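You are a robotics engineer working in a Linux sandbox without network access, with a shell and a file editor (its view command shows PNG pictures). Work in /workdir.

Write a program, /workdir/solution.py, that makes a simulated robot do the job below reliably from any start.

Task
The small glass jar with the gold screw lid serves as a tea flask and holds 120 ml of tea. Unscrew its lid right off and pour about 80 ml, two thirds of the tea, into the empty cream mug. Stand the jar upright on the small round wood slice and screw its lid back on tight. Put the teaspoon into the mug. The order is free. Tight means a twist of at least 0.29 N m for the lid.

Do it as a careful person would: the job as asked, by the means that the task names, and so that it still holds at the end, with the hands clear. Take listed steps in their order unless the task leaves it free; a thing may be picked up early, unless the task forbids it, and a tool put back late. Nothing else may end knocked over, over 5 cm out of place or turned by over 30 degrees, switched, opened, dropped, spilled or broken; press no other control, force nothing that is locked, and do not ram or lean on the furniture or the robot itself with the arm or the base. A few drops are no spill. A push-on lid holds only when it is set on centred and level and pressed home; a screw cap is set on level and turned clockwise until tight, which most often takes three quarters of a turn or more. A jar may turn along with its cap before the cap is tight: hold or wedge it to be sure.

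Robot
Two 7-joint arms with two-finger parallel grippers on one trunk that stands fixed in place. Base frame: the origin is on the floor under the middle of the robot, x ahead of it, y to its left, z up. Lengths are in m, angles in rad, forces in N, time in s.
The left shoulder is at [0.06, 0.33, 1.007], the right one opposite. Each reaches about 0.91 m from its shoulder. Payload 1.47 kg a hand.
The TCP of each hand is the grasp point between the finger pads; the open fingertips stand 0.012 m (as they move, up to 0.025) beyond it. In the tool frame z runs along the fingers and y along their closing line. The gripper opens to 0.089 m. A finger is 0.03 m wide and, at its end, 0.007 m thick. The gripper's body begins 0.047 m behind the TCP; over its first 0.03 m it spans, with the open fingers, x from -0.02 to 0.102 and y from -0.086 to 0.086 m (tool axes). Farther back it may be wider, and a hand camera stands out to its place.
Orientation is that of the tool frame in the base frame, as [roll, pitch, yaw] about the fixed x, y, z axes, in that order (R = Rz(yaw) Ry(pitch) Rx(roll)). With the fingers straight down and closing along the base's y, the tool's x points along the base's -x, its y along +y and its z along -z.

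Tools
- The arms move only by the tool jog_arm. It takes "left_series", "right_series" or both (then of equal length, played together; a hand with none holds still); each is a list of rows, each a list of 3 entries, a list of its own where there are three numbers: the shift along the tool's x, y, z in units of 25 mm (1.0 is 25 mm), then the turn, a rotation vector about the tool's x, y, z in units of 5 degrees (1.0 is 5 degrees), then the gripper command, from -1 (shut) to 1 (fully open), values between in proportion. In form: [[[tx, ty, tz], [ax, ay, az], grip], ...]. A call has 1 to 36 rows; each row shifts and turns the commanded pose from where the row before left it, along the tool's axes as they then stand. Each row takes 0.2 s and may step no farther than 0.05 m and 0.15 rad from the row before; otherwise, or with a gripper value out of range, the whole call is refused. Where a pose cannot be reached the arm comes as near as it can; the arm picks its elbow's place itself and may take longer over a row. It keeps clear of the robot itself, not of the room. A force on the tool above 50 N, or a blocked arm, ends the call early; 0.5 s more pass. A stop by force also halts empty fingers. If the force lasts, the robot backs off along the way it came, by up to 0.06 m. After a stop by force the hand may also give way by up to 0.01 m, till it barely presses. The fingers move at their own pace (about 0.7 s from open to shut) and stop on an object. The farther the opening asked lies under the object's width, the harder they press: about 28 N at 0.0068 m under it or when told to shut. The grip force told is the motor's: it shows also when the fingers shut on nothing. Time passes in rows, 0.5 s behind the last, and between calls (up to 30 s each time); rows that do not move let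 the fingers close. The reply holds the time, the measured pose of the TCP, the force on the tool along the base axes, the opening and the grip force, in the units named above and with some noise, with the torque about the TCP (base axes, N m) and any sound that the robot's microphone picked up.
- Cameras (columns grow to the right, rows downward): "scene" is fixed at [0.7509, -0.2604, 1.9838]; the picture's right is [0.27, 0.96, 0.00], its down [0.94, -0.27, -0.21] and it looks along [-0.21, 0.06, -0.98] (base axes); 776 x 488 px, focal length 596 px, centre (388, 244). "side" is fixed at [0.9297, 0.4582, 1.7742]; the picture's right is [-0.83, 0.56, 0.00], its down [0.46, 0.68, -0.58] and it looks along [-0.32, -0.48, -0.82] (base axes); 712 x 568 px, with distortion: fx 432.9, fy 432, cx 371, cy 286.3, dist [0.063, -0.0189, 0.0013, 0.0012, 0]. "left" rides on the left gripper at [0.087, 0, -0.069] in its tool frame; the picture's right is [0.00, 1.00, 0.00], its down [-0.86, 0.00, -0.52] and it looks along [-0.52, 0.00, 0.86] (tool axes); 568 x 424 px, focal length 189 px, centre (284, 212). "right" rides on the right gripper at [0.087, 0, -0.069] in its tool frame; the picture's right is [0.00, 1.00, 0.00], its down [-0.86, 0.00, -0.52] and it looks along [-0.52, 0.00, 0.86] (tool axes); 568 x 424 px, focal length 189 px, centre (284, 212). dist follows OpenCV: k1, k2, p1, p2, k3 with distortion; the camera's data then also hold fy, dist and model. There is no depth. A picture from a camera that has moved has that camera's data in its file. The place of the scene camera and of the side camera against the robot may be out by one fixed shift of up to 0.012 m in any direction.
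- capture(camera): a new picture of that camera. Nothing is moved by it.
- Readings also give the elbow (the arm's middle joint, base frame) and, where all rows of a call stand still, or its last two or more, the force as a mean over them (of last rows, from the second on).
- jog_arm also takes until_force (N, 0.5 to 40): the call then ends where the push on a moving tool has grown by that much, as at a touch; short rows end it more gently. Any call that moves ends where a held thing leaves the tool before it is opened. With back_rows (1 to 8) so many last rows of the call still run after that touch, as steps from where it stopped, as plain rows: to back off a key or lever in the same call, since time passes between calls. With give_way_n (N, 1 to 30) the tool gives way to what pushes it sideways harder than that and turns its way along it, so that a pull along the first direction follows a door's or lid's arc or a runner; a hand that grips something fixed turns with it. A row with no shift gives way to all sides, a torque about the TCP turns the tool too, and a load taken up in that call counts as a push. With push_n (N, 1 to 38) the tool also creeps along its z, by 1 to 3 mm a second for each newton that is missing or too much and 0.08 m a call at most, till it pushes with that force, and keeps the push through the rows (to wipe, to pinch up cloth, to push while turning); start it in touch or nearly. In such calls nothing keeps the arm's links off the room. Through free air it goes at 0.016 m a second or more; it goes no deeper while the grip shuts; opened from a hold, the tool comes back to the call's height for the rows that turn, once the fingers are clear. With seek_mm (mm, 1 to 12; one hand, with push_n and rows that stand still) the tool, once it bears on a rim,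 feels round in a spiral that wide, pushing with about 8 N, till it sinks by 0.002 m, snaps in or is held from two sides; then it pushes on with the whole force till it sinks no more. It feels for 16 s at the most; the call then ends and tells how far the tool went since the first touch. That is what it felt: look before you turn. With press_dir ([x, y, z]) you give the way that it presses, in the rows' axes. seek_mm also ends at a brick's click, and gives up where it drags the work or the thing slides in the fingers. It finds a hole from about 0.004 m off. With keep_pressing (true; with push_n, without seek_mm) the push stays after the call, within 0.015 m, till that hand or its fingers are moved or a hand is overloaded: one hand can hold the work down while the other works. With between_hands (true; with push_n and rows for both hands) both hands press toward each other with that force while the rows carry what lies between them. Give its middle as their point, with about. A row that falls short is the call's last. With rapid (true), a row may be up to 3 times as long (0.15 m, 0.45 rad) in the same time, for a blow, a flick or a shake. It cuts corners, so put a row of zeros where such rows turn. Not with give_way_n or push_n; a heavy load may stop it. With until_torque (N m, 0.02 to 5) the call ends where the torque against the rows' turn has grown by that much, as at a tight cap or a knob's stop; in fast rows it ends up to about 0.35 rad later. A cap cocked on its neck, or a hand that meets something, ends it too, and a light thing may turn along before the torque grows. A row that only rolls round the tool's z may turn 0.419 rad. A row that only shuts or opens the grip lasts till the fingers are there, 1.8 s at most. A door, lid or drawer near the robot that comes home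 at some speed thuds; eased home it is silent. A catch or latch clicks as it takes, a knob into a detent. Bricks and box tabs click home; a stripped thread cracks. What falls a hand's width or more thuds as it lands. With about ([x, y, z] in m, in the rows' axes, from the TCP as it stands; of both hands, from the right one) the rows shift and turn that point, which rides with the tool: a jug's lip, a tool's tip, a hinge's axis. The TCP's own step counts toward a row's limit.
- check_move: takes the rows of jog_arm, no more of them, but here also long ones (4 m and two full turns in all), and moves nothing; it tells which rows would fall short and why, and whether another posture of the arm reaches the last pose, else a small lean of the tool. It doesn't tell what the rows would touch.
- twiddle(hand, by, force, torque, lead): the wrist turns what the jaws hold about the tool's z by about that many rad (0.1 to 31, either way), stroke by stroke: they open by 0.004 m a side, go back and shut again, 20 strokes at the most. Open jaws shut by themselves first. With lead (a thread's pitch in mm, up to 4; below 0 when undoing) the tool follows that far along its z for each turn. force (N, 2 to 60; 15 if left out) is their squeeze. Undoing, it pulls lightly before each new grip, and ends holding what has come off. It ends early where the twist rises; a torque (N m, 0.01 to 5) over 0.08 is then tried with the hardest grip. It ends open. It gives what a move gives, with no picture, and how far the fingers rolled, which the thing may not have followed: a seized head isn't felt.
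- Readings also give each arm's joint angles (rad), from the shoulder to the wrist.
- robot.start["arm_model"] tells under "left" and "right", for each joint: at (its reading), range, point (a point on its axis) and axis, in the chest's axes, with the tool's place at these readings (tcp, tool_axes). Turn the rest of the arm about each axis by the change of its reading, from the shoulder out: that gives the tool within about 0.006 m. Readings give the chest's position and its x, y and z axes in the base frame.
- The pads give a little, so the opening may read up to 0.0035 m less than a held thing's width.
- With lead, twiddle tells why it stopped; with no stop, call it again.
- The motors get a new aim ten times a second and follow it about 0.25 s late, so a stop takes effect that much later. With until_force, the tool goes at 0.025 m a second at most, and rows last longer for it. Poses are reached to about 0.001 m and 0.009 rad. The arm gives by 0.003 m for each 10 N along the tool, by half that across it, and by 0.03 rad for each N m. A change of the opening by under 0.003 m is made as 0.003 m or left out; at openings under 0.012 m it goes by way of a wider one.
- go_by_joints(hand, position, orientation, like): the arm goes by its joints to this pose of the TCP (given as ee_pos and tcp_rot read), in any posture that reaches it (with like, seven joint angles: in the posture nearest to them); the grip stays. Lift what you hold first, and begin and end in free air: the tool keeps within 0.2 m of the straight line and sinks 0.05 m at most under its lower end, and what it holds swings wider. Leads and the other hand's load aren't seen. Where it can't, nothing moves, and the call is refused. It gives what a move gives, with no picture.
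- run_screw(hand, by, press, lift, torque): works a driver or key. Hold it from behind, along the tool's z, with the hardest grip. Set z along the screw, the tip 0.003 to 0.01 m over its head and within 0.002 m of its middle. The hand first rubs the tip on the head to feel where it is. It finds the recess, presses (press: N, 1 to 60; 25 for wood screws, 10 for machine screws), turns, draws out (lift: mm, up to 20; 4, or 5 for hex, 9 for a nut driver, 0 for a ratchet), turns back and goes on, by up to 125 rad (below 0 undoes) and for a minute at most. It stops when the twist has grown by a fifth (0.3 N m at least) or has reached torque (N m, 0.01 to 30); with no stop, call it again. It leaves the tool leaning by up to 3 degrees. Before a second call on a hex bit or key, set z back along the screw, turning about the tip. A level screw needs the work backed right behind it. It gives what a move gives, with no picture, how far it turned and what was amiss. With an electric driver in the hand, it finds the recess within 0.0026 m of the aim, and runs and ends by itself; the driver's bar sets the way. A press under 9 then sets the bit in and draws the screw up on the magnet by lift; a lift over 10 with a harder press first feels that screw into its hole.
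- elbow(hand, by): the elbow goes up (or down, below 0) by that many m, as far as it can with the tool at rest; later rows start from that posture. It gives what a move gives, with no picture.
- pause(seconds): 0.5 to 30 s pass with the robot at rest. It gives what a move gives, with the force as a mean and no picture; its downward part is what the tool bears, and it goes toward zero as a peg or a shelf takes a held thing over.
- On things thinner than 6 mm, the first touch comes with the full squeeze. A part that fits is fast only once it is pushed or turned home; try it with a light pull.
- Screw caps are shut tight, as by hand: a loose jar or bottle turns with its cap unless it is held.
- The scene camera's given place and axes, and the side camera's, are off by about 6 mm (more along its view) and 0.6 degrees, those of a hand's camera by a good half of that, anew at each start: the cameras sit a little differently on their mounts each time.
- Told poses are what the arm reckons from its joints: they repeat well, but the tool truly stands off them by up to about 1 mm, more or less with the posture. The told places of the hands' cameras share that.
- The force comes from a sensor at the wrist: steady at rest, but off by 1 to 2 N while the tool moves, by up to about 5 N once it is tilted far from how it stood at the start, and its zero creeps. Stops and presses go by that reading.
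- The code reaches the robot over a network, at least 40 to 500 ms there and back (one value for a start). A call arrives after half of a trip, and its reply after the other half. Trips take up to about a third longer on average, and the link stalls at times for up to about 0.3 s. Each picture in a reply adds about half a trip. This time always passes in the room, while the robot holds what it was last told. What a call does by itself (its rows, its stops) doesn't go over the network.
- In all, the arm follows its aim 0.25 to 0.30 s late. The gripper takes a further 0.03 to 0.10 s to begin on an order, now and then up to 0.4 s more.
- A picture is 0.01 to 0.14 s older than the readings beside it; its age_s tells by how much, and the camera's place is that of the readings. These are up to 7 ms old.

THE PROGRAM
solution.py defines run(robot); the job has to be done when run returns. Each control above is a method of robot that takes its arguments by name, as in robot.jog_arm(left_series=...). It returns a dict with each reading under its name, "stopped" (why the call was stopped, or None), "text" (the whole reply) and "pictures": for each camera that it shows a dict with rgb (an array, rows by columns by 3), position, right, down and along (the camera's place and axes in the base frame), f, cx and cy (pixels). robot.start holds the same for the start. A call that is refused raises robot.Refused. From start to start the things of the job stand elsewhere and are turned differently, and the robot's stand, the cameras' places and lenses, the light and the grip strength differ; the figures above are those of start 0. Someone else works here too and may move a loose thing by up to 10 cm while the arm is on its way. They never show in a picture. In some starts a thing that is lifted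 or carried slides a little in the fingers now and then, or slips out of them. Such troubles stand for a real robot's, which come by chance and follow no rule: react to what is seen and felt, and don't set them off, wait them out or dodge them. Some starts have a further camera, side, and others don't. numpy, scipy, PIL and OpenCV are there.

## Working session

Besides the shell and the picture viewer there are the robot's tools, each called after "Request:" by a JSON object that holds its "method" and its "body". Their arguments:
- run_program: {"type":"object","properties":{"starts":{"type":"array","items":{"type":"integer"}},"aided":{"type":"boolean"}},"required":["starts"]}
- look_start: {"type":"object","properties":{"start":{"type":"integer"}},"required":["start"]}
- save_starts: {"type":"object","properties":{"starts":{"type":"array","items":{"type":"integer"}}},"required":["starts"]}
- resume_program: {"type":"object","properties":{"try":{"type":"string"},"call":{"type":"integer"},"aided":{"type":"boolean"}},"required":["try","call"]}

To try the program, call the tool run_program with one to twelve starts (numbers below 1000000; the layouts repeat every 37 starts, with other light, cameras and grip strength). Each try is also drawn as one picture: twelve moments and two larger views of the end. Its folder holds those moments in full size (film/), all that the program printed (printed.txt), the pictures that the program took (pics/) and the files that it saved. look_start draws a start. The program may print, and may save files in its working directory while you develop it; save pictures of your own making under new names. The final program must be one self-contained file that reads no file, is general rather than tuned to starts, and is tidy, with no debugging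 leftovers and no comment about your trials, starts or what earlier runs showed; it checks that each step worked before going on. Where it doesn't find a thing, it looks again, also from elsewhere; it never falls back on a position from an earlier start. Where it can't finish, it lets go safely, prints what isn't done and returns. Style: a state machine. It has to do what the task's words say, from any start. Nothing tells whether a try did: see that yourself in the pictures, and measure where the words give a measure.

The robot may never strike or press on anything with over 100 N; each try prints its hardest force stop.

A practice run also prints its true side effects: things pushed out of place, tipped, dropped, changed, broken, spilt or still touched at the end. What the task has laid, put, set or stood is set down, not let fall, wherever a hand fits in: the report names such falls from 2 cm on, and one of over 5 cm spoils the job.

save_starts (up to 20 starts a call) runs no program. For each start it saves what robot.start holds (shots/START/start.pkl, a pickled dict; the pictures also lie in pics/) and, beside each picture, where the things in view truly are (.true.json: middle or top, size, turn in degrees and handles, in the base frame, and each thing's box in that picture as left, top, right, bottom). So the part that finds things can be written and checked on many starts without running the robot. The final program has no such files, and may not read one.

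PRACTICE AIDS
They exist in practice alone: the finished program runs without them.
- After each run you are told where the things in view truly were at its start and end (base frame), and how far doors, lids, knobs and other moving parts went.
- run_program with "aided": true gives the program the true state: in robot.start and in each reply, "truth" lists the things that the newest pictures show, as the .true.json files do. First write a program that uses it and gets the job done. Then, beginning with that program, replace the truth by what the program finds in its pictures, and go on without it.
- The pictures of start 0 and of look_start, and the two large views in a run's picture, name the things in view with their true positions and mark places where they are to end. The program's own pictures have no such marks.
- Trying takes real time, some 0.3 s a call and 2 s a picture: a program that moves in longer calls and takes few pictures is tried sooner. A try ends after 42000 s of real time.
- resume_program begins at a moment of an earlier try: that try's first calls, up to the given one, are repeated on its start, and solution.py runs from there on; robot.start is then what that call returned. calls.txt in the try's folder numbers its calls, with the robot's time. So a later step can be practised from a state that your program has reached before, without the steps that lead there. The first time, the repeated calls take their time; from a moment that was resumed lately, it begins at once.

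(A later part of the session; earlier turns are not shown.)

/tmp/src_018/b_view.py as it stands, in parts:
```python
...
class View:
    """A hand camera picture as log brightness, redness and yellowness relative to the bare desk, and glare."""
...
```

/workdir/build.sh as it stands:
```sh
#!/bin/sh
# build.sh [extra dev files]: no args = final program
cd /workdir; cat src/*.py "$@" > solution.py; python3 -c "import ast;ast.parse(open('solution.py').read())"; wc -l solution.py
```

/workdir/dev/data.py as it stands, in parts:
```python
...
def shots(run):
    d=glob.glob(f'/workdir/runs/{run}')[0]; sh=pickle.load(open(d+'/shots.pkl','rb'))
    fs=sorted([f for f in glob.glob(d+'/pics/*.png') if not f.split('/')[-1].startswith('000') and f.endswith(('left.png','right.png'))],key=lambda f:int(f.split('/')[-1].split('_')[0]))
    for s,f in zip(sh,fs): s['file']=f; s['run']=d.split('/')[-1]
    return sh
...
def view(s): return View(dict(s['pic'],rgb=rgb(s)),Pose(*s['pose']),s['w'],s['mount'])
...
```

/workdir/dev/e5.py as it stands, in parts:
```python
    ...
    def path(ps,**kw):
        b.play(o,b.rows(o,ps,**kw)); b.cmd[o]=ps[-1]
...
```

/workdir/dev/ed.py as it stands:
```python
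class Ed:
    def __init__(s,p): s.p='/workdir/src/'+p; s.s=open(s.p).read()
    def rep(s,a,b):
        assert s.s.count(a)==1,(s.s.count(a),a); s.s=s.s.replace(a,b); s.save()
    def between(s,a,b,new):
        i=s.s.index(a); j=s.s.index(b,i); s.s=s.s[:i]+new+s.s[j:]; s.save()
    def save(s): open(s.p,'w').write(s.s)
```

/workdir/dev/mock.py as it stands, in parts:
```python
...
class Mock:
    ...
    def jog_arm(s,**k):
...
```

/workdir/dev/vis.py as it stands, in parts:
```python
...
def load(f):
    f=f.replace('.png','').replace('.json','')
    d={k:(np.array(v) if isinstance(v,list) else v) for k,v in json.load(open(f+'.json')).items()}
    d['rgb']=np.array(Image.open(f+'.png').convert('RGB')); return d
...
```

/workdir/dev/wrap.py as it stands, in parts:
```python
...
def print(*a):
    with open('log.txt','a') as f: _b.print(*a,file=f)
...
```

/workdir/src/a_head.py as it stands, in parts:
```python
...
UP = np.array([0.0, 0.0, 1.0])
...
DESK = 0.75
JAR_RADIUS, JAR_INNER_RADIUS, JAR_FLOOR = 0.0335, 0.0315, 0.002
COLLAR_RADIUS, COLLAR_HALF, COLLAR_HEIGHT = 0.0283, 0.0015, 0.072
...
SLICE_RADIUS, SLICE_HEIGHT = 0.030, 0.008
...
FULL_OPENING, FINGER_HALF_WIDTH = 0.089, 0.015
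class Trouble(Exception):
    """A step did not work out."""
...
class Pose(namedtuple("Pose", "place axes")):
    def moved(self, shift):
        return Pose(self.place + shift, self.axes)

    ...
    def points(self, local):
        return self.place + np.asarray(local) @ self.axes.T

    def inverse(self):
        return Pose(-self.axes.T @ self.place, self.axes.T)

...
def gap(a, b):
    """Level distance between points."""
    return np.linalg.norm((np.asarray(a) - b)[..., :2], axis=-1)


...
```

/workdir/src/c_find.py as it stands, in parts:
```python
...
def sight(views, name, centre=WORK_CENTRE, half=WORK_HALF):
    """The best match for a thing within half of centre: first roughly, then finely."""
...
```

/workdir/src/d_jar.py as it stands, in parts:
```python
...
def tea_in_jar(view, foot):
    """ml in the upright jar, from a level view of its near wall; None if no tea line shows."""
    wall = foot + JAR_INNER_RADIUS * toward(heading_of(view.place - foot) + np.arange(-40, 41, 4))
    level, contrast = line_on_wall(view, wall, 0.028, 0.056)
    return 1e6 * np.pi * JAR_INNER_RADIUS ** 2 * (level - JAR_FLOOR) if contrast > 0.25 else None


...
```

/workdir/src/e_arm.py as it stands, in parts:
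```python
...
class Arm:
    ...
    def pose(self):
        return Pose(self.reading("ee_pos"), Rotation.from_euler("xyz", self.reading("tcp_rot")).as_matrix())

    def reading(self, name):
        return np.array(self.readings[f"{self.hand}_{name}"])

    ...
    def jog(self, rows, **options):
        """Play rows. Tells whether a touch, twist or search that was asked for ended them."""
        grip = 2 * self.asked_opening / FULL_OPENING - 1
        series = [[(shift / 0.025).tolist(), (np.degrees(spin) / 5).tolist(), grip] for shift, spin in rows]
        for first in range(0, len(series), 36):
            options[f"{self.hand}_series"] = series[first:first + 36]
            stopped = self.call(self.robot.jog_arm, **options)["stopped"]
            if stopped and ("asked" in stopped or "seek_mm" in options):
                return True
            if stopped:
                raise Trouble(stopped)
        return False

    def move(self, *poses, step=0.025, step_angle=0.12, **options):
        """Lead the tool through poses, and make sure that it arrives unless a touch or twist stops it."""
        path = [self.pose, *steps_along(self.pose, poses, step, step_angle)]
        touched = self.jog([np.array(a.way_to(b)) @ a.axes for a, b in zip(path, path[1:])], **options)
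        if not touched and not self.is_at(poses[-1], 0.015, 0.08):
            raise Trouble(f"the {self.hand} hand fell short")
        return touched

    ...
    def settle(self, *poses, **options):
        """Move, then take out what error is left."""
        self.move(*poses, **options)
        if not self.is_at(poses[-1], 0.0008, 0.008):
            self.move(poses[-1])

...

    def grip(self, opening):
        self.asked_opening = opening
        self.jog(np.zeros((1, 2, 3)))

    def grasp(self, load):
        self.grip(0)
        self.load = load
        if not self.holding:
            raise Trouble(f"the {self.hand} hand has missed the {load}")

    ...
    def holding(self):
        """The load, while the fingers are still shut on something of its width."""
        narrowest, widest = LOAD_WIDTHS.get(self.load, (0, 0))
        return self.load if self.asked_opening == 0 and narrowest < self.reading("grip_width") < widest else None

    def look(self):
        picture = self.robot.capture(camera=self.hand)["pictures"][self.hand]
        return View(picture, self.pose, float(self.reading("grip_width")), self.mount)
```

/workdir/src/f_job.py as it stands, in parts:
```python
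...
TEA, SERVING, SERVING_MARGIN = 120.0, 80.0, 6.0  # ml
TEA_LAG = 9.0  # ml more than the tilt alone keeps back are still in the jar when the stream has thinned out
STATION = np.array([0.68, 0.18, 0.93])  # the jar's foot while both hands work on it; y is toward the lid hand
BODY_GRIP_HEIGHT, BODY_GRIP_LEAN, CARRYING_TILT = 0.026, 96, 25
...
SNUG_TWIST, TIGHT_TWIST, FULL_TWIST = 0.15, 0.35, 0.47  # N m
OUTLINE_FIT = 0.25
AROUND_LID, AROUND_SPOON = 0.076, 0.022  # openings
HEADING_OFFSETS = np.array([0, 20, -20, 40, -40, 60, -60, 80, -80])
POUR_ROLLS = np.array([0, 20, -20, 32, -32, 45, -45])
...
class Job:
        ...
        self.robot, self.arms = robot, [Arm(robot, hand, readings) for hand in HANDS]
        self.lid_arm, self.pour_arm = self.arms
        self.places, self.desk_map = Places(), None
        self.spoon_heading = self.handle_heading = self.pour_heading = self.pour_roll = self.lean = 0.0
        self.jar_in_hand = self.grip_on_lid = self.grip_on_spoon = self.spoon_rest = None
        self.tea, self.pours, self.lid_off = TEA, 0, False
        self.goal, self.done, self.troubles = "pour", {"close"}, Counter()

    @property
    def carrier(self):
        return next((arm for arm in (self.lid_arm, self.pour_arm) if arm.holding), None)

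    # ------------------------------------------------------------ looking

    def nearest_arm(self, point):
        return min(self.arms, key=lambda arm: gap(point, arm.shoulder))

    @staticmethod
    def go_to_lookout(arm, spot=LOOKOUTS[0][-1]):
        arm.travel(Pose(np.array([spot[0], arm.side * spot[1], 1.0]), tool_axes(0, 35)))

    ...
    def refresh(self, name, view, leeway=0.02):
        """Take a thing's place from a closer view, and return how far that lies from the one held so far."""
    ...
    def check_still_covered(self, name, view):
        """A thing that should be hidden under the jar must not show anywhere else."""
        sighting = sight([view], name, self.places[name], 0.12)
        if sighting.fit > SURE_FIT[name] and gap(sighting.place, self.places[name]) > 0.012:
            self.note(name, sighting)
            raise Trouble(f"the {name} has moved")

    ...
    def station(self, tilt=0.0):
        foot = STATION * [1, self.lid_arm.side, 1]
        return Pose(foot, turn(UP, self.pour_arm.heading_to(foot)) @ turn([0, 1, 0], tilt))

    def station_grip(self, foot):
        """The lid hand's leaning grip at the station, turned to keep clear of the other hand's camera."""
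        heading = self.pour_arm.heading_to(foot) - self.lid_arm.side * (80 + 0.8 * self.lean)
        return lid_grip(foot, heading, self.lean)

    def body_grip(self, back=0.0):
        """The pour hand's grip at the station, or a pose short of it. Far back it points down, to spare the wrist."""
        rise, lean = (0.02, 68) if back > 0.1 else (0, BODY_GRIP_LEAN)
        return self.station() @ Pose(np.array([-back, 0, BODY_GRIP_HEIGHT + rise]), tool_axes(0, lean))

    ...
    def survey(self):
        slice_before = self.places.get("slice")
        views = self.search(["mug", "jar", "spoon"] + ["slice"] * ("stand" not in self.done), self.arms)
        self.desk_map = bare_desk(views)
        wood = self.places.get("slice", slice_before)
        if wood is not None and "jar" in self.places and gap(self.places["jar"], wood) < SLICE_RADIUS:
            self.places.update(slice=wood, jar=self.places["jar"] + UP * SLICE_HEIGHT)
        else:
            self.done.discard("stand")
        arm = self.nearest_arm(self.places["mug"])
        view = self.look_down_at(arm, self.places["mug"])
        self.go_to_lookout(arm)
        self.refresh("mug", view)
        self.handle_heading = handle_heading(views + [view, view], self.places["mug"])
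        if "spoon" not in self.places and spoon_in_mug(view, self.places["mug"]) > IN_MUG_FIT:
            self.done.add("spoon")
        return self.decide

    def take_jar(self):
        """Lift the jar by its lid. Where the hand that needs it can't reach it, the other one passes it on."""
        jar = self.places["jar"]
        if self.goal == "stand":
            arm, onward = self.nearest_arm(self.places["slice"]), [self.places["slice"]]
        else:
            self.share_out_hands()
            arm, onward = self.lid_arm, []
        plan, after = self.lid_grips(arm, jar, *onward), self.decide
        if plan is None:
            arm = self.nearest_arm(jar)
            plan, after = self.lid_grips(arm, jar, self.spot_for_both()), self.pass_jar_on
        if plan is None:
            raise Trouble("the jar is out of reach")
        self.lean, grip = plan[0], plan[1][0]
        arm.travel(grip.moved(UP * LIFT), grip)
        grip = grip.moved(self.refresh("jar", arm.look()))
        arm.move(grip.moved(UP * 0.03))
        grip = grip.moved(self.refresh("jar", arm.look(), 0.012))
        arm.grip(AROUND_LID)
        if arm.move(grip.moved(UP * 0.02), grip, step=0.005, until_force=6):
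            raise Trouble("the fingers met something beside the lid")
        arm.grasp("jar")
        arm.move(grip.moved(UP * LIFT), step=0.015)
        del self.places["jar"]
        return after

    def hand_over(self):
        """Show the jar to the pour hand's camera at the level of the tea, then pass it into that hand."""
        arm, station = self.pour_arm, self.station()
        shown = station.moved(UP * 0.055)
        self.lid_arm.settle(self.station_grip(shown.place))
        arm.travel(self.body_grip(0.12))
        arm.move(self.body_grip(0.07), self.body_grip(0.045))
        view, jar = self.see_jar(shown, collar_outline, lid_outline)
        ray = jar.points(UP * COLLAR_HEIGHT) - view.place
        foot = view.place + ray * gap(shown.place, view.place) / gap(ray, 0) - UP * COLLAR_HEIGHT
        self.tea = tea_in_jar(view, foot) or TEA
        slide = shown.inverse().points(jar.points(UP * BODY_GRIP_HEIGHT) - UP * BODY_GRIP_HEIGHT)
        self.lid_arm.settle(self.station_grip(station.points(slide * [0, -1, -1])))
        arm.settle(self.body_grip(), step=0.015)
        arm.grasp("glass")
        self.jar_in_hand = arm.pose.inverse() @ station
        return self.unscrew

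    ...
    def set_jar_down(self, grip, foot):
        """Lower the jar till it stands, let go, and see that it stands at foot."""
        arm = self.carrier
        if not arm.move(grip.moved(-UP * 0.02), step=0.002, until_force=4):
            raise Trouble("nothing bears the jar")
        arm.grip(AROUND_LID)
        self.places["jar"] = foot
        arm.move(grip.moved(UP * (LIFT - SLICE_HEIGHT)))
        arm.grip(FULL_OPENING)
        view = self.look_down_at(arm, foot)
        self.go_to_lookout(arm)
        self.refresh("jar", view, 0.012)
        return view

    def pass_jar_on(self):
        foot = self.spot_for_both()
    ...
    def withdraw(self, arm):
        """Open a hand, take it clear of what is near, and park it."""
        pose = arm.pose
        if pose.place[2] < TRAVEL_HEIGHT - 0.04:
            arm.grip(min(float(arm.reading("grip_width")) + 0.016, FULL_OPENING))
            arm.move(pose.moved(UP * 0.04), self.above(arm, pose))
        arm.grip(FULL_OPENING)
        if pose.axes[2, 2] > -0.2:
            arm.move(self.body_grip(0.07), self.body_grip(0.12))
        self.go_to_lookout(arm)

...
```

```bash
cd /workdir && cat > /tmp/e.py <<'EOF'
import sys; sys.path.insert(0,'dev')
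from ed import Ed
e=Ed('a_head.py'); e.rep('0.0335, 0.0315, 0.002','0.0335, 0.0315, 0.003')
e=Ed('e_arm.py')
e.rep('''    def grip(self, opening):
        self.asked_opening = opening
        self.jog(np.zeros((1, 2, 3)))
''','''    def grip(self, opening):
        """Set the fingers. They first ease off a wide load, which might cling to a pad and be dragged along."""
        easing = self.width + np.array([0.0035, 0.007]) if self.holding not in (None, "spoon") else []
        for self.asked_opening in [step for step in easing if step < opening] + [opening]:
            self.jog(np.zeros((1, 2, 3)))
''')
e.rep('''    def reading(self, name):''','''    @property
    def width(self):
        return float(self.reading("grip_width"))

    def reading(self, name):''')
e.rep('narrowest < self.reading("grip_width") < widest','narrowest < self.width < widest')
e.rep('View(picture, self.pose, float(self.reading("grip_width")), self.mount)','View(picture, self.pose, self.width, self.mount)')
e.rep('grip = 2 * self.asked_opening / FULL_OPENING - 1','grip = float(2 * self.asked_opening / FULL_OPENING - 1)')
e=Ed('f_job.py')
e.rep('float(arm.reading("grip_width")) + 0.016','arm.width + 0.016')
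e.rep('TEA_LAG = 9.0','TEA_LAG = 10.0')
e.between('        ray = jar.points(UP * COLLAR_HEIGHT)','        arm.settle(self.body_grip(), step','''        near_collar = np.array([-COLLAR_RADIUS, 0, COLLAR_HEIGHT])
        ray = jar.points(near_collar) - view.place
        foot = view.place + ray * gap(shown.points(near_collar), view.place) / gap(ray, 0) - shown.axes @ near_collar
        self.tea = tea_in_jar(view, foot) or TEA
        aside = shown.inverse().points(jar.points(UP * BODY_GRIP_HEIGHT))[1]
        self.lid_arm.settle(self.station_grip(station.points([0, -aside, shown.place[2] - foot[2]])))
''')
e.between('        wood = self.places.get("slice", slice_before)','        arm = self.nearest_arm(self.places["mug"])','''        wood, jar = self.places.get("slice", slice_before), self.places.get("jar")
        apart = np.inf if wood is None or jar is None else gap(jar, wood)
        if apart < SLICE_RADIUS + 2 * JAR_RADIUS:
            self.places.update(slice=wood, jar=jar + UP * SLICE_HEIGHT * (apart < SLICE_RADIUS))
        if apart > CENTRED:
            self.done.discard("stand")
''')
e.rep('OUTLINE_FIT = 0.25\n','OUTLINE_FIT = 0.25\nCENTRED = 0.012  # how far the jar may be off the middle of what is under it\n')
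e.rep('self.places[name]) > 0.012:','self.places[name]) > CENTRED:')
e.rep('self.refresh("jar", view, 0.012)','self.refresh("jar", view, CENTRED)')
e.rep('''        arm.grip(AROUND_LID)
        self.places["jar"] = foot
''','''        self.places["jar"] = foot
        held_at = sight([arm.look()], "jar", foot, 0.02).place
        arm.grip(AROUND_LID)
        for _ in range(2):
            if gap(sight([arm.look()], "jar", foot, 0.02).place, held_at) < 0.005:
                break
            arm.grasp("jar")
            arm.grip(AROUND_LID)
''')
e.rep('"""Lower the jar till it stands, let go, and see that it stands at foot."""','"""Lower the jar till it stands, let go (anew if it follows a finger), and see that it stands at foot."""')
EOF
python3 /tmp/e.py; cat > /tmp/h.py <<'EOF'
exec(open('/workdir/dev/data.py').read())
import os
for r in ('021_start19','022_start19'):
    sh=pickle.load(open(f'/workdir/runs/{r}/shots.pkl','rb')); fs=sorted(glob.glob(f'/workdir/runs/{r}/pics/*right.png'))[-len(sh):]
    for s,f in zip(sh,fs):
        s['file']=f; x=sight([view(s)],'jar',np.array([0.708,-0.234,0.758]),0.02); print(r,s['n'],s['w'],'%.2f'%x.fit,x.place,s['truth']['lid']['centre'])
EOF
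python3 /tmp/h.py
```

```text
021_start19 1 0.0576 0.60 [ 0.707 -0.233  0.758] [0.707, -0.234, 0.842]
021_start19 3 0.0751 0.57 [ 0.707 -0.241  0.758] [0.708, -0.242, 0.844]
021_start19 5 0.0756 0.82 [ 0.711 -0.247  0.758] [0.709, -0.249, 0.842]
021_start19 7 0.0883 0.85 [ 0.711 -0.247  0.758] [0.709, -0.249, 0.842]
021_start19 9 0.0883 0.88 [ 0.712 -0.247  0.758] [0.709, -0.249, 0.842]
021_start19 10 0.0883 0.88 [ 0.712 -0.247  0.758] [0.709, -0.249, 0.842]
022_start19 2 0.0605 0.62 [ 0.707 -0.233  0.758] [0.707, -0.234, 0.842]
022_start19 4 0.0643 0.54 [ 0.707 -0.233  0.758] [0.707, -0.234, 0.842]
022_start19 6 0.0677 0.54 [ 0.707 -0.233  0.758] [0.707, -0.234, 0.842]
022_start19 8 0.0677 0.52 [ 0.707 -0.233  0.758] [0.707, -0.234, 0.842]
022_start19 10 0.0756 0.54 [ 0.708 -0.233  0.758] [0.707, -0.234, 0.842]
022_start19 12 0.0756 0.53 [ 0.708 -0.233  0.758] [0.707, -0.234, 0.842]
022_start19 14 0.0756 0.57 [ 0.708 -0.233  0.758] [0.707, -0.234, 0.842]
022_start19 16 0.0756 0.59 [ 0.708 -0.233  0.758] [0.707, -0.234, 0.842]
022_start19 18 0.0756 0.66 [ 0.708 -0.233  0.758] [0.707, -0.234, 0.842]
```

```bash
cd /workdir && ./build.sh dev/wrap.py && timeout 500 python3 dev/mock.py 0 4 2>&1 | tail -8
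```

```text
1444 solution.py
0 l roll 0.0 (np.float64(0.035), 'unscrew') 3 s 1x The lid is on with a twist of 0.50 N m. {'jar': [(0.93), (0.74)], 'mug': [(0.74), (0.78)], 'slice': [(0.83), (0.73)], 'spoon': [(0.71), (0.99)]}
1 l roll 0.0 (0.0, 'approach_mug') 2 s 1x The lid is on with a twist of 0.50 N m. {'jar': [(0.59), (0.71)], 'mug': [(0.76), (1.03)], 'slice': [(0.81), (0.75)], 'spoon': [(0.59), (0.84)]}
2 l roll 0.0 (np.float64(0.013), 'hand_over') 2 s 1x The lid is on with a twist of 0.50 N m. {'jar': [(0.8), (0.59)], 'mug': [(0.77), (0.87)], 'slice': [(0.88), (0.8)], 'spoon': [(0.63), (0.91)]}
3 r roll -0.0 (np.float64(0.034), 'set_lid_on') 9 s pass_jar_onR lay_spoon_downL 1x The lid is on with a twist of 0.50 N m. {'jar': [(1.0), (0.74)], 'mug': [(0.93), (0.79)], 'slice': [(0.83), (0.62)], 'spoon': [(0.73), (0.83)]}
```

Request:
{"method": "run_program", "body": {"starts": [19,28,7,8,29,30,33,93,65,74], "aided": true}}

```text
start 19: the program ran to its end; ended at 236 s after 134 calls; force stops 0; side effects: none; picture: runs/023_start19/film.png
truly, at the start (base frame, m): button jar middle [0.754, -0.412, 0.794], turned 135.0 degrees; mug middle [0.691, -0.059, 0.797], turned 156.0 degrees; birch slice middle [0.707, -0.234, 0.754], turned -1.0 degrees; teaspoon middle [0.648, 0.163, 0.757], turned 14.0 degrees
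truly, at the end (base frame, m): button jar middle [0.706, -0.235, 0.802], turned 154.0 degrees; mug middle [0.691, -0.059, 0.797], turned 156.0 degrees; birch slice middle [0.707, -0.234, 0.754], turned -1.0 degrees; teaspoon middle [0.725, -0.076, 0.82], turned 149.0 degrees; lid middle [0.706, -0.235, 0.842], turned -156.0 degrees; bead dish middle [0.705, -0.58, 0.77], turned -90.0 degrees
truly, parts that move: planner back cover turns from 0 (shut) to 190 (open) degrees: 184.8 at the start, 184.8 to 184.8 on the way, 184.8 at the end; planner front cover turns from -2 (shut) to 190 (open) degrees: 184.8 at the start, 184.8 to 184.8 on the way, 184.8 at the end

start 28: the program ran to its end; ended at 245 s after 133 calls; force stops 0; side effects: none; picture: runs/023_start28/film.png
truly, at the start (base frame, m): button jar middle [0.708, -0.43, 0.794], turned -3.0 degrees; mug middle [0.73, 0.001, 0.797], turned 129.0 degrees; birch slice middle [0.656, -0.14, 0.754], turned 19.0 degrees; teaspoon middle [0.795, 0.18, 0.757], turned 148.0 degrees
truly, at the end (base frame, m): button jar middle [0.655, -0.14, 0.802], turned 23.0 degrees; mug middle [0.73, 0.001, 0.797], turned 129.0 degrees; birch slice middle [0.656, -0.14, 0.754], turned 19.0 degrees; teaspoon middle [0.761, -0.013, 0.82], turned 178.0 degrees; bead dish middle [0.705, -0.573, 0.77], turned -90.0 degrees; lid middle [0.655, -0.14, 0.842], turned 66.0 degrees; plywood plaque middle [0.83, 0.56, 0.752], turned -87.0 degrees; plywood gift tag middle [0.826, 0.665, 0.752], turned -109.0 degrees
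truly, parts that move: planner front cover turns from -2 (shut) to 190 (open) degrees: 184.8 at the start, 184.8 to 184.8 on the way, 184.8 at the end; planner back cover turns from 0 (shut) to 190 (open) degrees: 184.8 at the start, 184.8 to 184.8 on the way, 184.8 at the end

start 7: the program ran to its end; ended at 250 s after 133 calls; force stops 0; side effects: none; picture: runs/023_start7/film.png
truly, at the start (base frame, m): button jar middle [0.761, -0.448, 0.794], turned -103.0 degrees; mug middle [0.68, -0.122, 0.797], turned -163.0 degrees; birch slice middle [0.74, -0.312, 0.754], turned 41.0 degrees; teaspoon middle [0.582, 0.165, 0.757], turned -166.0 degrees
truly, at the end (base frame, m): button jar middle [0.738, -0.313, 0.802], turned -89.0 degrees; mug middle [0.68, -0.122, 0.797], turned -163.0 degrees; birch slice middle [0.74, -0.312, 0.754], turned 41.0 degrees; teaspoon middle [0.711, -0.124, 0.818], turned 146.0 degrees; lid middle [0.738, -0.313, 0.842], turned -41.0 degrees; bead dish middle [0.655, -0.631, 0.77], turned -90.0 degrees; plywood plaque middle [0.78, 0.51, 0.752], turned -87.0 degrees
truly, parts that move: planner front cover turns from -2 (shut) to 190 (open) degrees: 184.8 at the start, 184.8 to 184.8 on the way, 184.8 at the end; planner back cover turns from 0 (shut) to 190 (open) degrees: 184.8 at the start, 184.8 to 184.8 on the way, 184.8 at the end

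start 8: the program ran to its end; ended at 309 s after 160 calls; force stops 0; side effects: none; picture: runs/023_start8/film.png
truly, at the start (base frame, m): button jar middle [0.729, -0.244, 0.794], turned -17.0 degrees; mug middle [0.812, 0.153, 0.797], turned -148.0 degrees; birch slice middle [0.776, -0.043, 0.754], turned 49.0 degrees; teaspoon middle [0.779, 0.413, 0.757], turned 70.0 degrees; lid middle [0.729, -0.244, 0.834], turned -17.0 degrees
truly, at the end (base frame, m): button jar middle [0.776, -0.042, 0.802], turned -28.0 degrees; mug middle [0.812, 0.153, 0.797], turned -148.0 degrees; birch slice middle [0.776, -0.043, 0.754], turned 49.0 degrees; teaspoon middle [0.847, 0.158, 0.82], turned 166.0 degrees; bead dish middle [0.755, -0.408, 0.77], turned -90.0 degrees; plywood plaque middle [0.88, 0.61, 0.752], turned -87.0 degrees
truly, parts that move: planner back cover turns from 0 (shut) to 190 (open) degrees: 184.8 at the start, 184.8 to 184.8 on the way, 184.8 at the end; planner front cover turns from -2 (shut) to 190 (open) degrees: 184.8 at the start, 184.8 to 184.8 on the way, 184.8 at the end

start 29: the program ran to its end; ended at 275 s after 134 calls; force stops 0; side effects: none; picture: runs/023_start29/film.png
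truly, at the start (base frame, m): button jar middle [0.576, -0.232, 0.794], turned -170.0 degrees; mug middle [0.744, 0.164, 0.797], turned 82.0 degrees; birch slice middle [0.728, -0.175, 0.754], turned -107.0 degrees; teaspoon middle [0.609, 0.104, 0.757], turned 4.0 degrees; lid middle [0.576, -0.232, 0.834], turned -170.0 degrees
truly, at the end (base frame, m): button jar middle [0.729, -0.175, 0.802], turned -172.0 degrees; mug middle [0.744, 0.164, 0.797], turned 82.0 degrees; birch slice middle [0.728, -0.175, 0.754], turned -107.0 degrees; teaspoon middle [0.761, 0.14, 0.82], turned 163.0 degrees; bead dish middle [0.655, -0.431, 0.77], turned -90.0 degrees; lid middle [0.729, -0.175, 0.842], turned -125.0 degrees; plywood plaque middle [0.78, 0.51, 0.752], turned -87.0 degrees; plywood gift tag middle [0.776, 0.615, 0.752], turned -109.0 degrees; glue brush middle [0.91, 0.43, 0.755], turned -4.0 degrees
truly, parts that move: planner back cover turns from 0 (shut) to 190 (open) degrees: 184.8 at the start, 184.8 to 184.8 on the way, 184.8 at the end; planner front cover turns from -2 (shut) to 190 (open) degrees: 184.8 at the start, 184.8 to 184.8 on the way, 184.8 at the end

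start 30: the program ran to its end; ended at 281 s after 132 calls; force stops 0; side effects: none; picture: runs/023_start30/film.png
truly, at the start (base frame, m): button jar middle [0.659, -0.271, 0.794], turned -130.0 degrees; mug middle [0.651, -0.008, 0.797], turned 117.0 degrees; birch slice middle [0.798, -0.174, 0.754], turned 80.0 degrees; teaspoon middle [0.757, 0.418, 0.757], turned 71.0 degrees; lid middle [0.659, -0.271, 0.834], turned -130.0 degrees
truly, at the end (base frame, m): button jar middle [0.795, -0.176, 0.802], turned -136.0 degrees; mug middle [0.651, -0.008, 0.797], turned 117.0 degrees; birch slice middle [0.798, -0.174, 0.754], turned 80.0 degrees; teaspoon middle [0.674, -0.034, 0.819], turned 148.0 degrees; bead dish middle [0.705, -0.543, 0.77], turned -90.0 degrees; lid middle [0.795, -0.176, 0.842], turned -92.0 degrees; plywood plaque middle [0.83, 0.61, 0.752], turned -87.0 degrees
truly, parts that move: planner back cover turns from 0 (shut) to 190 (open) degrees: 184.8 at the start, 184.8 to 184.8 on the way, 184.8 at the end; planner front cover turns from -2 (shut) to 190 (open) degrees: 184.8 at the start, 184.8 to 184.8 on the way, 184.8 at the end

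start 33: the program ran to its end; ended at 258 s after 132 calls; force stops 0; side effects: none; picture: runs/023_start33/film.png
truly, at the start (base frame, m): button jar middle [0.734, -0.35, 0.794], turned -45.0 degrees; mug middle [0.638, -0.065, 0.797], turned 40.0 degrees; birch slice middle [0.773, -0.006, 0.754], turned -134.0 degrees; teaspoon middle [0.702, 0.283, 0.757], turned 112.0 degrees
truly, at the end (base frame, m): button jar middle [0.778, -0.009, 0.802], turned -35.0 degrees; mug middle [0.638, -0.065, 0.797], turned 41.0 degrees; birch slice middle [0.773, -0.006, 0.754], turned -134.0 degrees; teaspoon middle [0.639, -0.088, 0.819], turned 145.0 degrees; bead dish middle [0.705, -0.609, 0.77], turned -90.0 degrees; plywood plaque middle [0.83, 0.51, 0.752], turned -87.0 degrees; plywood gift tag middle [0.826, 0.615, 0.752], turned -109.0 degrees
truly, parts that move: planner back cover turns from 0 (shut) to 190 (open) degrees: 184.8 at the start, 184.8 to 184.8 on the way, 184.8 at the end; planner front cover turns from -2 (shut) to 190 (open) degrees: 184.8 at the start, 184.8 to 184.8 on the way, 184.8 at the end

start 93: the program ran to its end; ended at 254 s after 139 calls; force stops 0; side effects: none; picture: runs/023_start93/film.png
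truly, at the start (base frame, m): button jar middle [0.754, -0.412, 0.794], turned 135.0 degrees; mug middle [0.691, -0.059, 0.797], turned 156.0 degrees; birch slice middle [0.707, -0.234, 0.754], turned -1.0 degrees; teaspoon middle [0.648, 0.163, 0.757], turned 14.0 degrees
truly, at the end (base frame, m): button jar middle [0.706, -0.231, 0.802], turned 156.0 degrees; mug middle [0.691, -0.059, 0.797], turned 156.0 degrees; birch slice middle [0.707, -0.235, 0.754], turned -1.0 degrees; teaspoon middle [0.728, -0.079, 0.823], turned 149.0 degrees; lid middle [0.706, -0.231, 0.842], turned -153.0 degrees; bead dish middle [0.705, -0.58, 0.77], turned -90.0 degrees
truly, parts that move: planner back cover turns from 0 (shut) to 190 (open) degrees: 184.8 at the start, 184.8 to 184.8 on the way, 184.8 at the end; planner front cover turns from -2 (shut) to 190 (open) degrees: 184.8 at the start, 184.8 to 184.8 on the way, 184.8 at the end

start 65: the program ran to its end; ended at 232 s after 136 calls; force stops 0; side effects: none; picture: runs/023_start65/film.png
truly, at the start (base frame, m): button jar middle [0.708, -0.43, 0.794], turned -3.0 degrees; mug middle [0.73, 0.001, 0.797], turned 129.0 degrees; birch slice middle [0.656, -0.14, 0.754], turned 19.0 degrees; teaspoon middle [0.795, 0.18, 0.757], turned 148.0 degrees
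truly, at the end (base frame, m): button jar middle [0.658, -0.139, 0.802], turned 23.0 degrees; mug middle [0.73, 0.001, 0.797], turned 129.0 degrees; birch slice middle [0.656, -0.14, 0.754], turned 19.0 degrees; teaspoon middle [0.761, -0.014, 0.82], turned 178.0 degrees; bead dish middle [0.705, -0.573, 0.77], turned -90.0 degrees; lid middle [0.658, -0.139, 0.842], turned 67.0 degrees; plywood plaque middle [0.83, 0.56, 0.752], turned -87.0 degrees; plywood gift tag middle [0.826, 0.665, 0.752], turned -109.0 degrees
truly, parts that move: planner front cover turns from -2 (shut) to 190 (open) degrees: 184.8 at the start, 184.8 to 184.8 on the way, 184.8 at the end; planner back cover turns from 0 (shut) to 190 (open) degrees: 184.8 at the start, 184.8 to 184.8 on the way, 184.8 at the end

start 74: the program ran to its end; ended at 262 s after 136 calls; force stops 0; side effects: none; picture: runs/023_start74/film.png
truly, at the start (base frame, m): button jar middle [0.797, -0.242, 0.794], turned 166.0 degrees; mug middle [0.729, 0.051, 0.797], turned 161.0 degrees; birch slice middle [0.76, -0.125, 0.754], turned 101.0 degrees; teaspoon middle [0.774, 0.35, 0.757], turned 73.0 degrees
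truly, at the end (base frame, m): button jar middle [0.761, -0.124, 0.802], turned 179.0 degrees; mug middle [0.729, 0.051, 0.797], turned 161.0 degrees; birch slice middle [0.76, -0.125, 0.754], turned 101.0 degrees; teaspoon middle [0.759, 0.037, 0.818], turned 157.0 degrees; bead dish middle [0.705, -0.472, 0.77], turned -90.0 degrees; lid middle [0.761, -0.124, 0.842], turned -133.0 degrees; plywood plaque middle [0.83, 0.56, 0.752], turned -87.0 degrees; plywood gift tag middle [0.826, 0.665, 0.752], turned -109.0 degrees
truly, parts that move: planner back cover turns from 0 (shut) to 190 (open) degrees: 184.8 at the start, 184.8 to 184.8 on the way, 184.8 at the end; planner front cover turns from -2 (shut) to 190 (open) degrees: 184.8 at the start, 184.8 to 184.8 on the way, 184.8 at the end
```

```bash
cd /workdir; cat dev/brief.sh; dev/brief.sh 023
```

```text
#!/bin/sh
for d in /workdir/runs/$1*; do echo "$(basename $d | sed 's/.*start//'): $(cat $d/log.txt $d/printed.txt 2>/dev/null | grep -v -E '^[0-9]+ |SIGHT' | sed -E "s/The mug holds about ([0-9]+) ml of the jar's ([0-9]+) ml./\1\/\2ml/; s/The lid is on with a twist of (.*) N m./\1Nm/; s/Trouble in //; s/The job is done./DONE/" | cut -c1-160 | uniq -c | sed -E 's/^ *1 //; s/^ *([0-9]+) /\1x /' | tr '\n' '|') $(grep -o -E '(lay_spoon_down|pass_jar_on|fetch_lid|let_go|seek_mm)' $d/log.txt 2>/dev/null | uniq | tr '\n' ' ')"; done
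19: 83/120ml|0.50Nm|DONE| 
28: 82/123ml|0.52Nm|DONE| 
29: 80/123ml|0.48Nm|DONE| 
30: 80/120ml|0.48Nm|DONE| seek_mm 
33: 80/120ml|0.47Nm|DONE| 
65: 83/121ml|0.53Nm|DONE| 
7: 81/120ml|0.48Nm|DONE| 
74: 86/119ml|0.49Nm|DONE| 
8: 79/122ml|0.53Nm|take_spoon: the spoon has slipped out of the left hand|DONE| 
93: 83/119ml|0.55Nm|DONE| 
```

```bash
cd /workdir && cat > dev/x4.py <<'EOF'
def _hook(job):
    c=_TR['mug']['centre']
    keys={'A':(0.691,-0.059),'B':(0.73,0.001),'C':(0.744,0.164),'D':(0.651,-0.008),'F':(0.68,-0.122),'H':(0.812,0.153),'T':(0.729,0.051),'E':(0.638,-0.065)}
    case=min(keys,key=lambda k:gap(np.r_[keys[k],0],np.array(c))); print('CASE',case)
    def drop(arm):
        for g in (0.6,-1):
            arm.readings.update(job.robot.jog_arm(**{arm.hand+'_series':[[[0,0,0],[0,0,0],g]]}))
        raise Trouble('INJECTED drop')
    def once(name,f,always=False):
        orig=getattr(job,name)
        def w(*a):
            if not always: setattr(job,name,orig)
            return f(orig,*a)
        w.__name__=name; setattr(job,name,w)
    def fail(o): raise Trouble('INJECTED fail')
    def loosen(n):
        arm=job.lid_arm; t0=arm.reading('wrist_torque')[2]; out=[]
        for _ in range(n):
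            arm.jog([np.radians([[0,0,0],[0,0,-3]])]); out.append(round(float(arm.reading('wrist_torque')[2]-t0),2))
        print('LOOSEN',out)
    if case=='A': once('approach_mug',lambda o:drop(job.lid_arm))
    if case=='B': once('park_lid_hand',lambda o:(o(),drop(job.lid_arm)))
    if case=='C': once('set_lid_on',lambda o:drop(job.lid_arm))
    if case=='D': once('approach_mug',lambda o:(job.lid_arm.move(job.lid_arm.pose.moved(np.array([0,0.05*job.lid_arm.side,0]))),drop(job.lid_arm)))
    if case=='F': once('set_lid_on',fail,True)
    if case=='H': once('take_back',fail,True)
    if case=='E': once('hand_over',lambda o:drop(job.lid_arm))
    if case=='T':
        once('grip_lid',lambda o,l:(o(l),loosen(14)))
        def tb(o):
            loosen(14); job.done.discard('close'); return job.tighten
        once('take_back',tb)
EOF
./build.sh dev/wrap.py dev/x4.py
```

```text
1476 solution.py
```

Request:
{"method": "run_program", "body": {"starts": [19,28,29,30,7,8,74,33], "aided": true}}

```text
start 19: the program ran to its end; ended at 550 s after 317 calls; force stops 0; side effects: none; picture: runs/024_start19/film.png
truly, at the start (base frame, m): button jar middle [0.754, -0.412, 0.794], turned 135.0 degrees; mug middle [0.691, -0.059, 0.797], turned 156.0 degrees; birch slice middle [0.707, -0.234, 0.754], turned -1.0 degrees; teaspoon middle [0.648, 0.163, 0.757], turned 14.0 degrees
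truly, at the end (base frame, m): button jar middle [0.705, -0.232, 0.802], turned 152.0 degrees; mug middle [0.691, -0.059, 0.797], turned 156.0 degrees; birch slice middle [0.707, -0.234, 0.754], turned -1.0 degrees; teaspoon middle [0.724, -0.076, 0.823], turned 148.0 degrees; bead dish middle [0.705, -0.58, 0.77], turned -90.0 degrees; lid middle [0.711, -0.068, 0.78], turned 29.0 degrees
truly, parts that move: planner back cover turns from 0 (shut) to 190 (open) degrees: 184.8 at the start, 184.8 to 184.8 on the way, 184.8 at the end; planner front cover turns from -2 (shut) to 190 (open) degrees: 184.8 at the start, 184.8 to 184.8 on the way, 184.8 at the end

start 28: the program ran to its end; ended at 326 s after 177 calls; force stops 0; side effects: none; picture: runs/024_start28/film.png
truly, at the start (base frame, m): button jar middle [0.708, -0.43, 0.794], turned -3.0 degrees; mug middle [0.73, 0.001, 0.797], turned 129.0 degrees; birch slice middle [0.656, -0.14, 0.754], turned 19.0 degrees; teaspoon middle [0.795, 0.18, 0.757], turned 148.0 degrees
truly, at the end (base frame, m): button jar middle [0.656, -0.141, 0.802], turned 22.0 degrees; mug middle [0.73, 0.001, 0.797], turned 129.0 degrees; birch slice middle [0.656, -0.14, 0.754], turned 19.0 degrees; teaspoon middle [0.761, -0.014, 0.82], turned -180.0 degrees; bead dish middle [0.705, -0.573, 0.77], turned -90.0 degrees; lid middle [0.656, -0.141, 0.842], turned 87.0 degrees; plywood plaque middle [0.83, 0.56, 0.752], turned -87.0 degrees; plywood gift tag middle [0.826, 0.665, 0.752], turned -109.0 degrees
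truly, parts that move: planner front cover turns from -2 (shut) to 190 (open) degrees: 184.8 at the start, 184.8 to 184.8 on the way, 184.8 at the end; planner back cover turns from 0 (shut) to 190 (open) degrees: 184.8 at the start, 184.8 to 184.8 on the way, 184.8 at the end

start 29: the program ran to its end; ended at 802 s after 436 calls; force stops 0; side effects: none; picture: runs/024_start29/film.png
truly, at the start (base frame, m): button jar middle [0.576, -0.232, 0.794], turned -170.0 degrees; mug middle [0.744, 0.164, 0.797], turned 82.0 degrees; birch slice middle [0.728, -0.175, 0.754], turned -107.0 degrees; teaspoon middle [0.609, 0.104, 0.757], turned 4.0 degrees; lid middle [0.576, -0.232, 0.834], turned -170.0 degrees
truly, at the end (base frame, m): button jar middle [0.728, -0.175, 0.802], turned -176.0 degrees; mug middle [0.744, 0.164, 0.797], turned 82.0 degrees; birch slice middle [0.728, -0.175, 0.754], turned -107.0 degrees; teaspoon middle [0.761, 0.139, 0.82], turned 163.0 degrees; lid middle [0.684, -0.415, 0.761], turned 107.0 degrees; bead dish middle [0.692, -0.417, 0.77], turned -75.0 degrees; plywood plaque middle [0.78, 0.51, 0.752], turned -87.0 degrees; plywood gift tag middle [0.776, 0.615, 0.752], turned -109.0 degrees; glue brush middle [0.91, 0.43, 0.755], turned -4.0 degrees
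truly, parts that move: planner back cover turns from 0 (shut) to 190 (open) degrees: 184.8 at the start, 184.8 to 184.8 on the way, 184.8 at the end; planner front cover turns from -2 (shut) to 190 (open) degrees: 184.8 at the start, 184.8 to 184.8 on the way, 184.8 at the end; top left pedestal drawer slides from 0 (shut) to 393 (open) mm: 0 at the start, 0 to 0 on the way, 0 at the end

start 30: the program ran to its end; ended at 1032 s after 544 calls; force stops 0; side effects: button jar/cap on the floor; picture: runs/024_start30/film.png
truly, at the start (base frame, m): button jar middle [0.659, -0.271, 0.794], turned -130.0 degrees; mug middle [0.651, -0.008, 0.797], turned 117.0 degrees; birch slice middle [0.798, -0.174, 0.754], turned 80.0 degrees; teaspoon middle [0.757, 0.418, 0.757], turned 71.0 degrees; lid middle [0.659, -0.271, 0.834], turned -130.0 degrees
truly, at the end (base frame, m): button jar middle [0.795, -0.176, 0.802], turned -123.0 degrees; mug middle [0.651, -0.008, 0.797], turned 117.0 degrees; birch slice middle [0.798, -0.174, 0.754], turned 80.0 degrees; teaspoon middle [0.673, -0.029, 0.818], turned 131.0 degrees; bead dish middle [0.705, -0.543, 0.77], turned -90.0 degrees; plywood plaque middle [0.83, 0.61, 0.752], turned -87.0 degrees
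truly, parts that move: planner back cover turns from 0 (shut) to 190 (open) degrees: 184.8 at the start, 184.8 to 184.8 on the way, 184.8 at the end; planner front cover turns from -2 (shut) to 190 (open) degrees: 184.8 at the start, 184.8 to 184.8 on the way, 184.8 at the end; top left pedestal drawer slides from 0 (shut) to 393 (open) mm: 0 at the start, 0 to 0 on the way, 0 at the end

start 7: the program ran to its end; ended at 320 s after 170 calls; force stops 0; side effects: none; picture: runs/024_start7/film.png
truly, at the start (base frame, m): button jar middle [0.761, -0.448, 0.794], turned -103.0 degrees; mug middle [0.68, -0.122, 0.797], turned -163.0 degrees; birch slice middle [0.74, -0.312, 0.754], turned 41.0 degrees; teaspoon middle [0.582, 0.165, 0.757], turned -166.0 degrees
truly, at the end (base frame, m): button jar middle [0.738, -0.312, 0.802], turned -90.0 degrees; mug middle [0.68, -0.122, 0.797], turned -163.0 degrees; birch slice middle [0.74, -0.312, 0.754], turned 41.0 degrees; teaspoon middle [0.71, -0.124, 0.817], turned 145.0 degrees; lid middle [0.576, -0.345, 0.757], turned 94.0 degrees; bead dish middle [0.655, -0.631, 0.77], turned -90.0 degrees; plywood plaque middle [0.78, 0.51, 0.752], turned -87.0 degrees
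truly, parts that move: planner front cover turns from -2 (shut) to 190 (open) degrees: 184.8 at the start, 184.8 to 184.8 on the way, 184.8 at the end; planner back cover turns from 0 (shut) to 190 (open) degrees: 184.8 at the start, 184.8 to 184.8 on the way, 184.8 at the end; top left pedestal drawer slides from 0 (shut) to 393 (open) mm: 0 at the start, 0 to 0 on the way, 0 at the end

start 8: the program ran to its end; ended at 269 s after 138 calls; force stops 0; side effects: button jar/cap on the floor; button jar broken; spilled 40 ml or g; something was spilt; picture: runs/024_start8/film.png
truly, at the start (base frame, m): button jar middle [0.729, -0.244, 0.794], turned -17.0 degrees; mug middle [0.812, 0.153, 0.797], turned -148.0 degrees; birch slice middle [0.776, -0.043, 0.754], turned 49.0 degrees; teaspoon middle [0.779, 0.413, 0.757], turned 70.0 degrees; lid middle [0.729, -0.244, 0.834], turned -17.0 degrees
truly, at the end (base frame, m): button jar middle [8.127, -7.969, -59.996], turned 140.0 degrees; mug middle [0.812, 0.153, 0.797], turned -148.0 degrees; birch slice middle [0.776, -0.043, 0.754], turned 49.0 degrees; teaspoon middle [0.842, 0.159, 0.818], turned 165.0 degrees; bead dish middle [0.755, -0.408, 0.77], turned -90.0 degrees; plywood plaque middle [0.88, 0.61, 0.752], turned -87.0 degrees
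truly, parts that move: planner back cover turns from 0 (shut) to 190 (open) degrees: 184.8 at the start, 184.8 to 184.8 on the way, 184.8 at the end; top left pedestal drawer slides from 0 (shut) to 393 (open) mm: 0 at the start, 0 to 0 on the way, 0 at the end

start 74: the program ran to its end; ended at 308 s after 171 calls; force stops 0; side effects: none; picture: runs/024_start74/film.png
truly, at the start (base frame, m): button jar middle [0.797, -0.242, 0.794], turned 166.0 degrees; mug middle [0.729, 0.051, 0.797], turned 161.0 degrees; birch slice middle [0.76, -0.125, 0.754], turned 101.0 degrees; teaspoon middle [0.774, 0.35, 0.757], turned 73.0 degrees
truly, at the end (base frame, m): button jar middle [0.762, -0.125, 0.802], turned 179.0 degrees; mug middle [0.729, 0.051, 0.797], turned 161.0 degrees; birch slice middle [0.76, -0.125, 0.754], turned 101.0 degrees; teaspoon middle [0.761, 0.038, 0.818], turned 156.0 degrees; bead dish middle [0.705, -0.472, 0.77], turned -90.0 degrees; lid middle [0.762, -0.125, 0.842], turned -134.0 degrees; plywood plaque middle [0.83, 0.56, 0.752], turned -87.0 degrees; plywood gift tag middle [0.826, 0.665, 0.752], turned -109.0 degrees
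truly, parts that move: planner back cover turns from 0 (shut) to 190 (open) degrees: 184.8 at the start, 184.8 to 184.8 on the way, 184.8 at the end; planner front cover turns from -2 (shut) to 190 (open) degrees: 184.8 at the start, 184.8 to 184.8 on the way, 184.8 at the end

start 33: the program ran to its end; ended at 313 s after 160 calls; force stops 0; side effects: button jar was dropped, not set down; button jar/cap was dropped, not set down; picture: runs/024_start33/film.png
truly, at the start (base frame, m): button jar middle [0.734, -0.35, 0.794], turned -45.0 degrees; mug middle [0.638, -0.065, 0.797], turned 40.0 degrees; birch slice middle [0.773, -0.006, 0.754], turned -134.0 degrees; teaspoon middle [0.702, 0.283, 0.757], turned 112.0 degrees
truly, at the end (base frame, m): button jar middle [0.777, -0.007, 0.802], turned -57.0 degrees; mug middle [0.638, -0.065, 0.797], turned 41.0 degrees; birch slice middle [0.773, -0.006, 0.754], turned -134.0 degrees; teaspoon middle [0.639, -0.088, 0.819], turned 142.0 degrees; bead dish middle [0.705, -0.609, 0.77], turned -90.0 degrees; plywood plaque middle [0.83, 0.51, 0.752], turned -87.0 degrees; plywood gift tag middle [0.826, 0.615, 0.752], turned -109.0 degrees
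truly, parts that move: planner back cover turns from 0 (shut) to 190 (open) degrees: 184.8 at the start, 184.8 to 184.8 on the way, 184.8 at the end; planner front cover turns from -2 (shut) to 190 (open) degrees: 184.8 at the start, 184.8 to 184.8 on the way, 184.8 at the end
```

```bash
cd /workdir; dev/brief.sh 024
```

```text
19: CASE A|approach_mug: INJECTED drop|3x fetch_lid: the lid has not been found|56/122ml|60/122ml|59/122ml|4x fetch_lid: the lid has not been found|unscrew: the lid is still on its thread|1.00Nm|Not done: pouring two thirds of the tea into the mug.| fetch_lid 
28: CASE B|approach_mug: INJECTED drop|83/118ml|0.53Nm|take_spoon: the left hand has missed the spoon|DONE| fetch_lid 
29: CASE C|81/122ml|set_lid_on: INJECTED drop|fetch_lid: stopped in row 6 (right hand): the held thing left the tool; the commanded pose is now the measured one|2x fetch_lid: the right hand has missed the lid|unscrew: the lid is still on its thread|1.05Nm|stand_jar: the jar is not where it was|5x take_jar: the slice has not been found|Not done: standing the jar on the wood slice.| fetch_lid 
30: CASE D|approach_mug: INJECTED drop|3x fetch_lid: the lid has not been found|79/121ml|4x fetch_lid: the lid has not been found|unscrew: the lid is still on its thread|0.77Nm|stand_jar: the jar is not where it was|5x take_jar: the jar has not been found|take_spoon: the left hand has missed the spoon|Not done: standing the jar on the wood slice.| fetch_lid 
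33: CASE E|hand_over: INJECTED drop|80/121ml|0.52Nm|DONE| seek_mm 
7: CASE F|79/122ml|6x set_lid_on: INJECTED fail|stand_jar: the jar is not where it was|Not done: screwing the lid back on tight; standing the jar on the wood slice.| let_go 
74: CASE T|LOOSEN [-0.53, -0.52, -0.5, -0.45, -0.37, -0.3, -0.23, -0.17, -0.09, -0.03, -0.01, -0.05, -0.04, -0.04]|88/118ml|0.50Nm|LOOSEN [-0.7, -0.87, -0.77, -0.7, -0.63, -0.56, -0.5, -0.45, -0.42, -0.42, -0.43, -0.42, -0.43, -0.43]|0.48Nm|DONE| 
8: CASE H|81/122ml|0.52Nm|6x take_back: INJECTED fail|let_go: the lid has slipped out of the right hand|Not done: standing the jar on the wood slice.| let_go 
```

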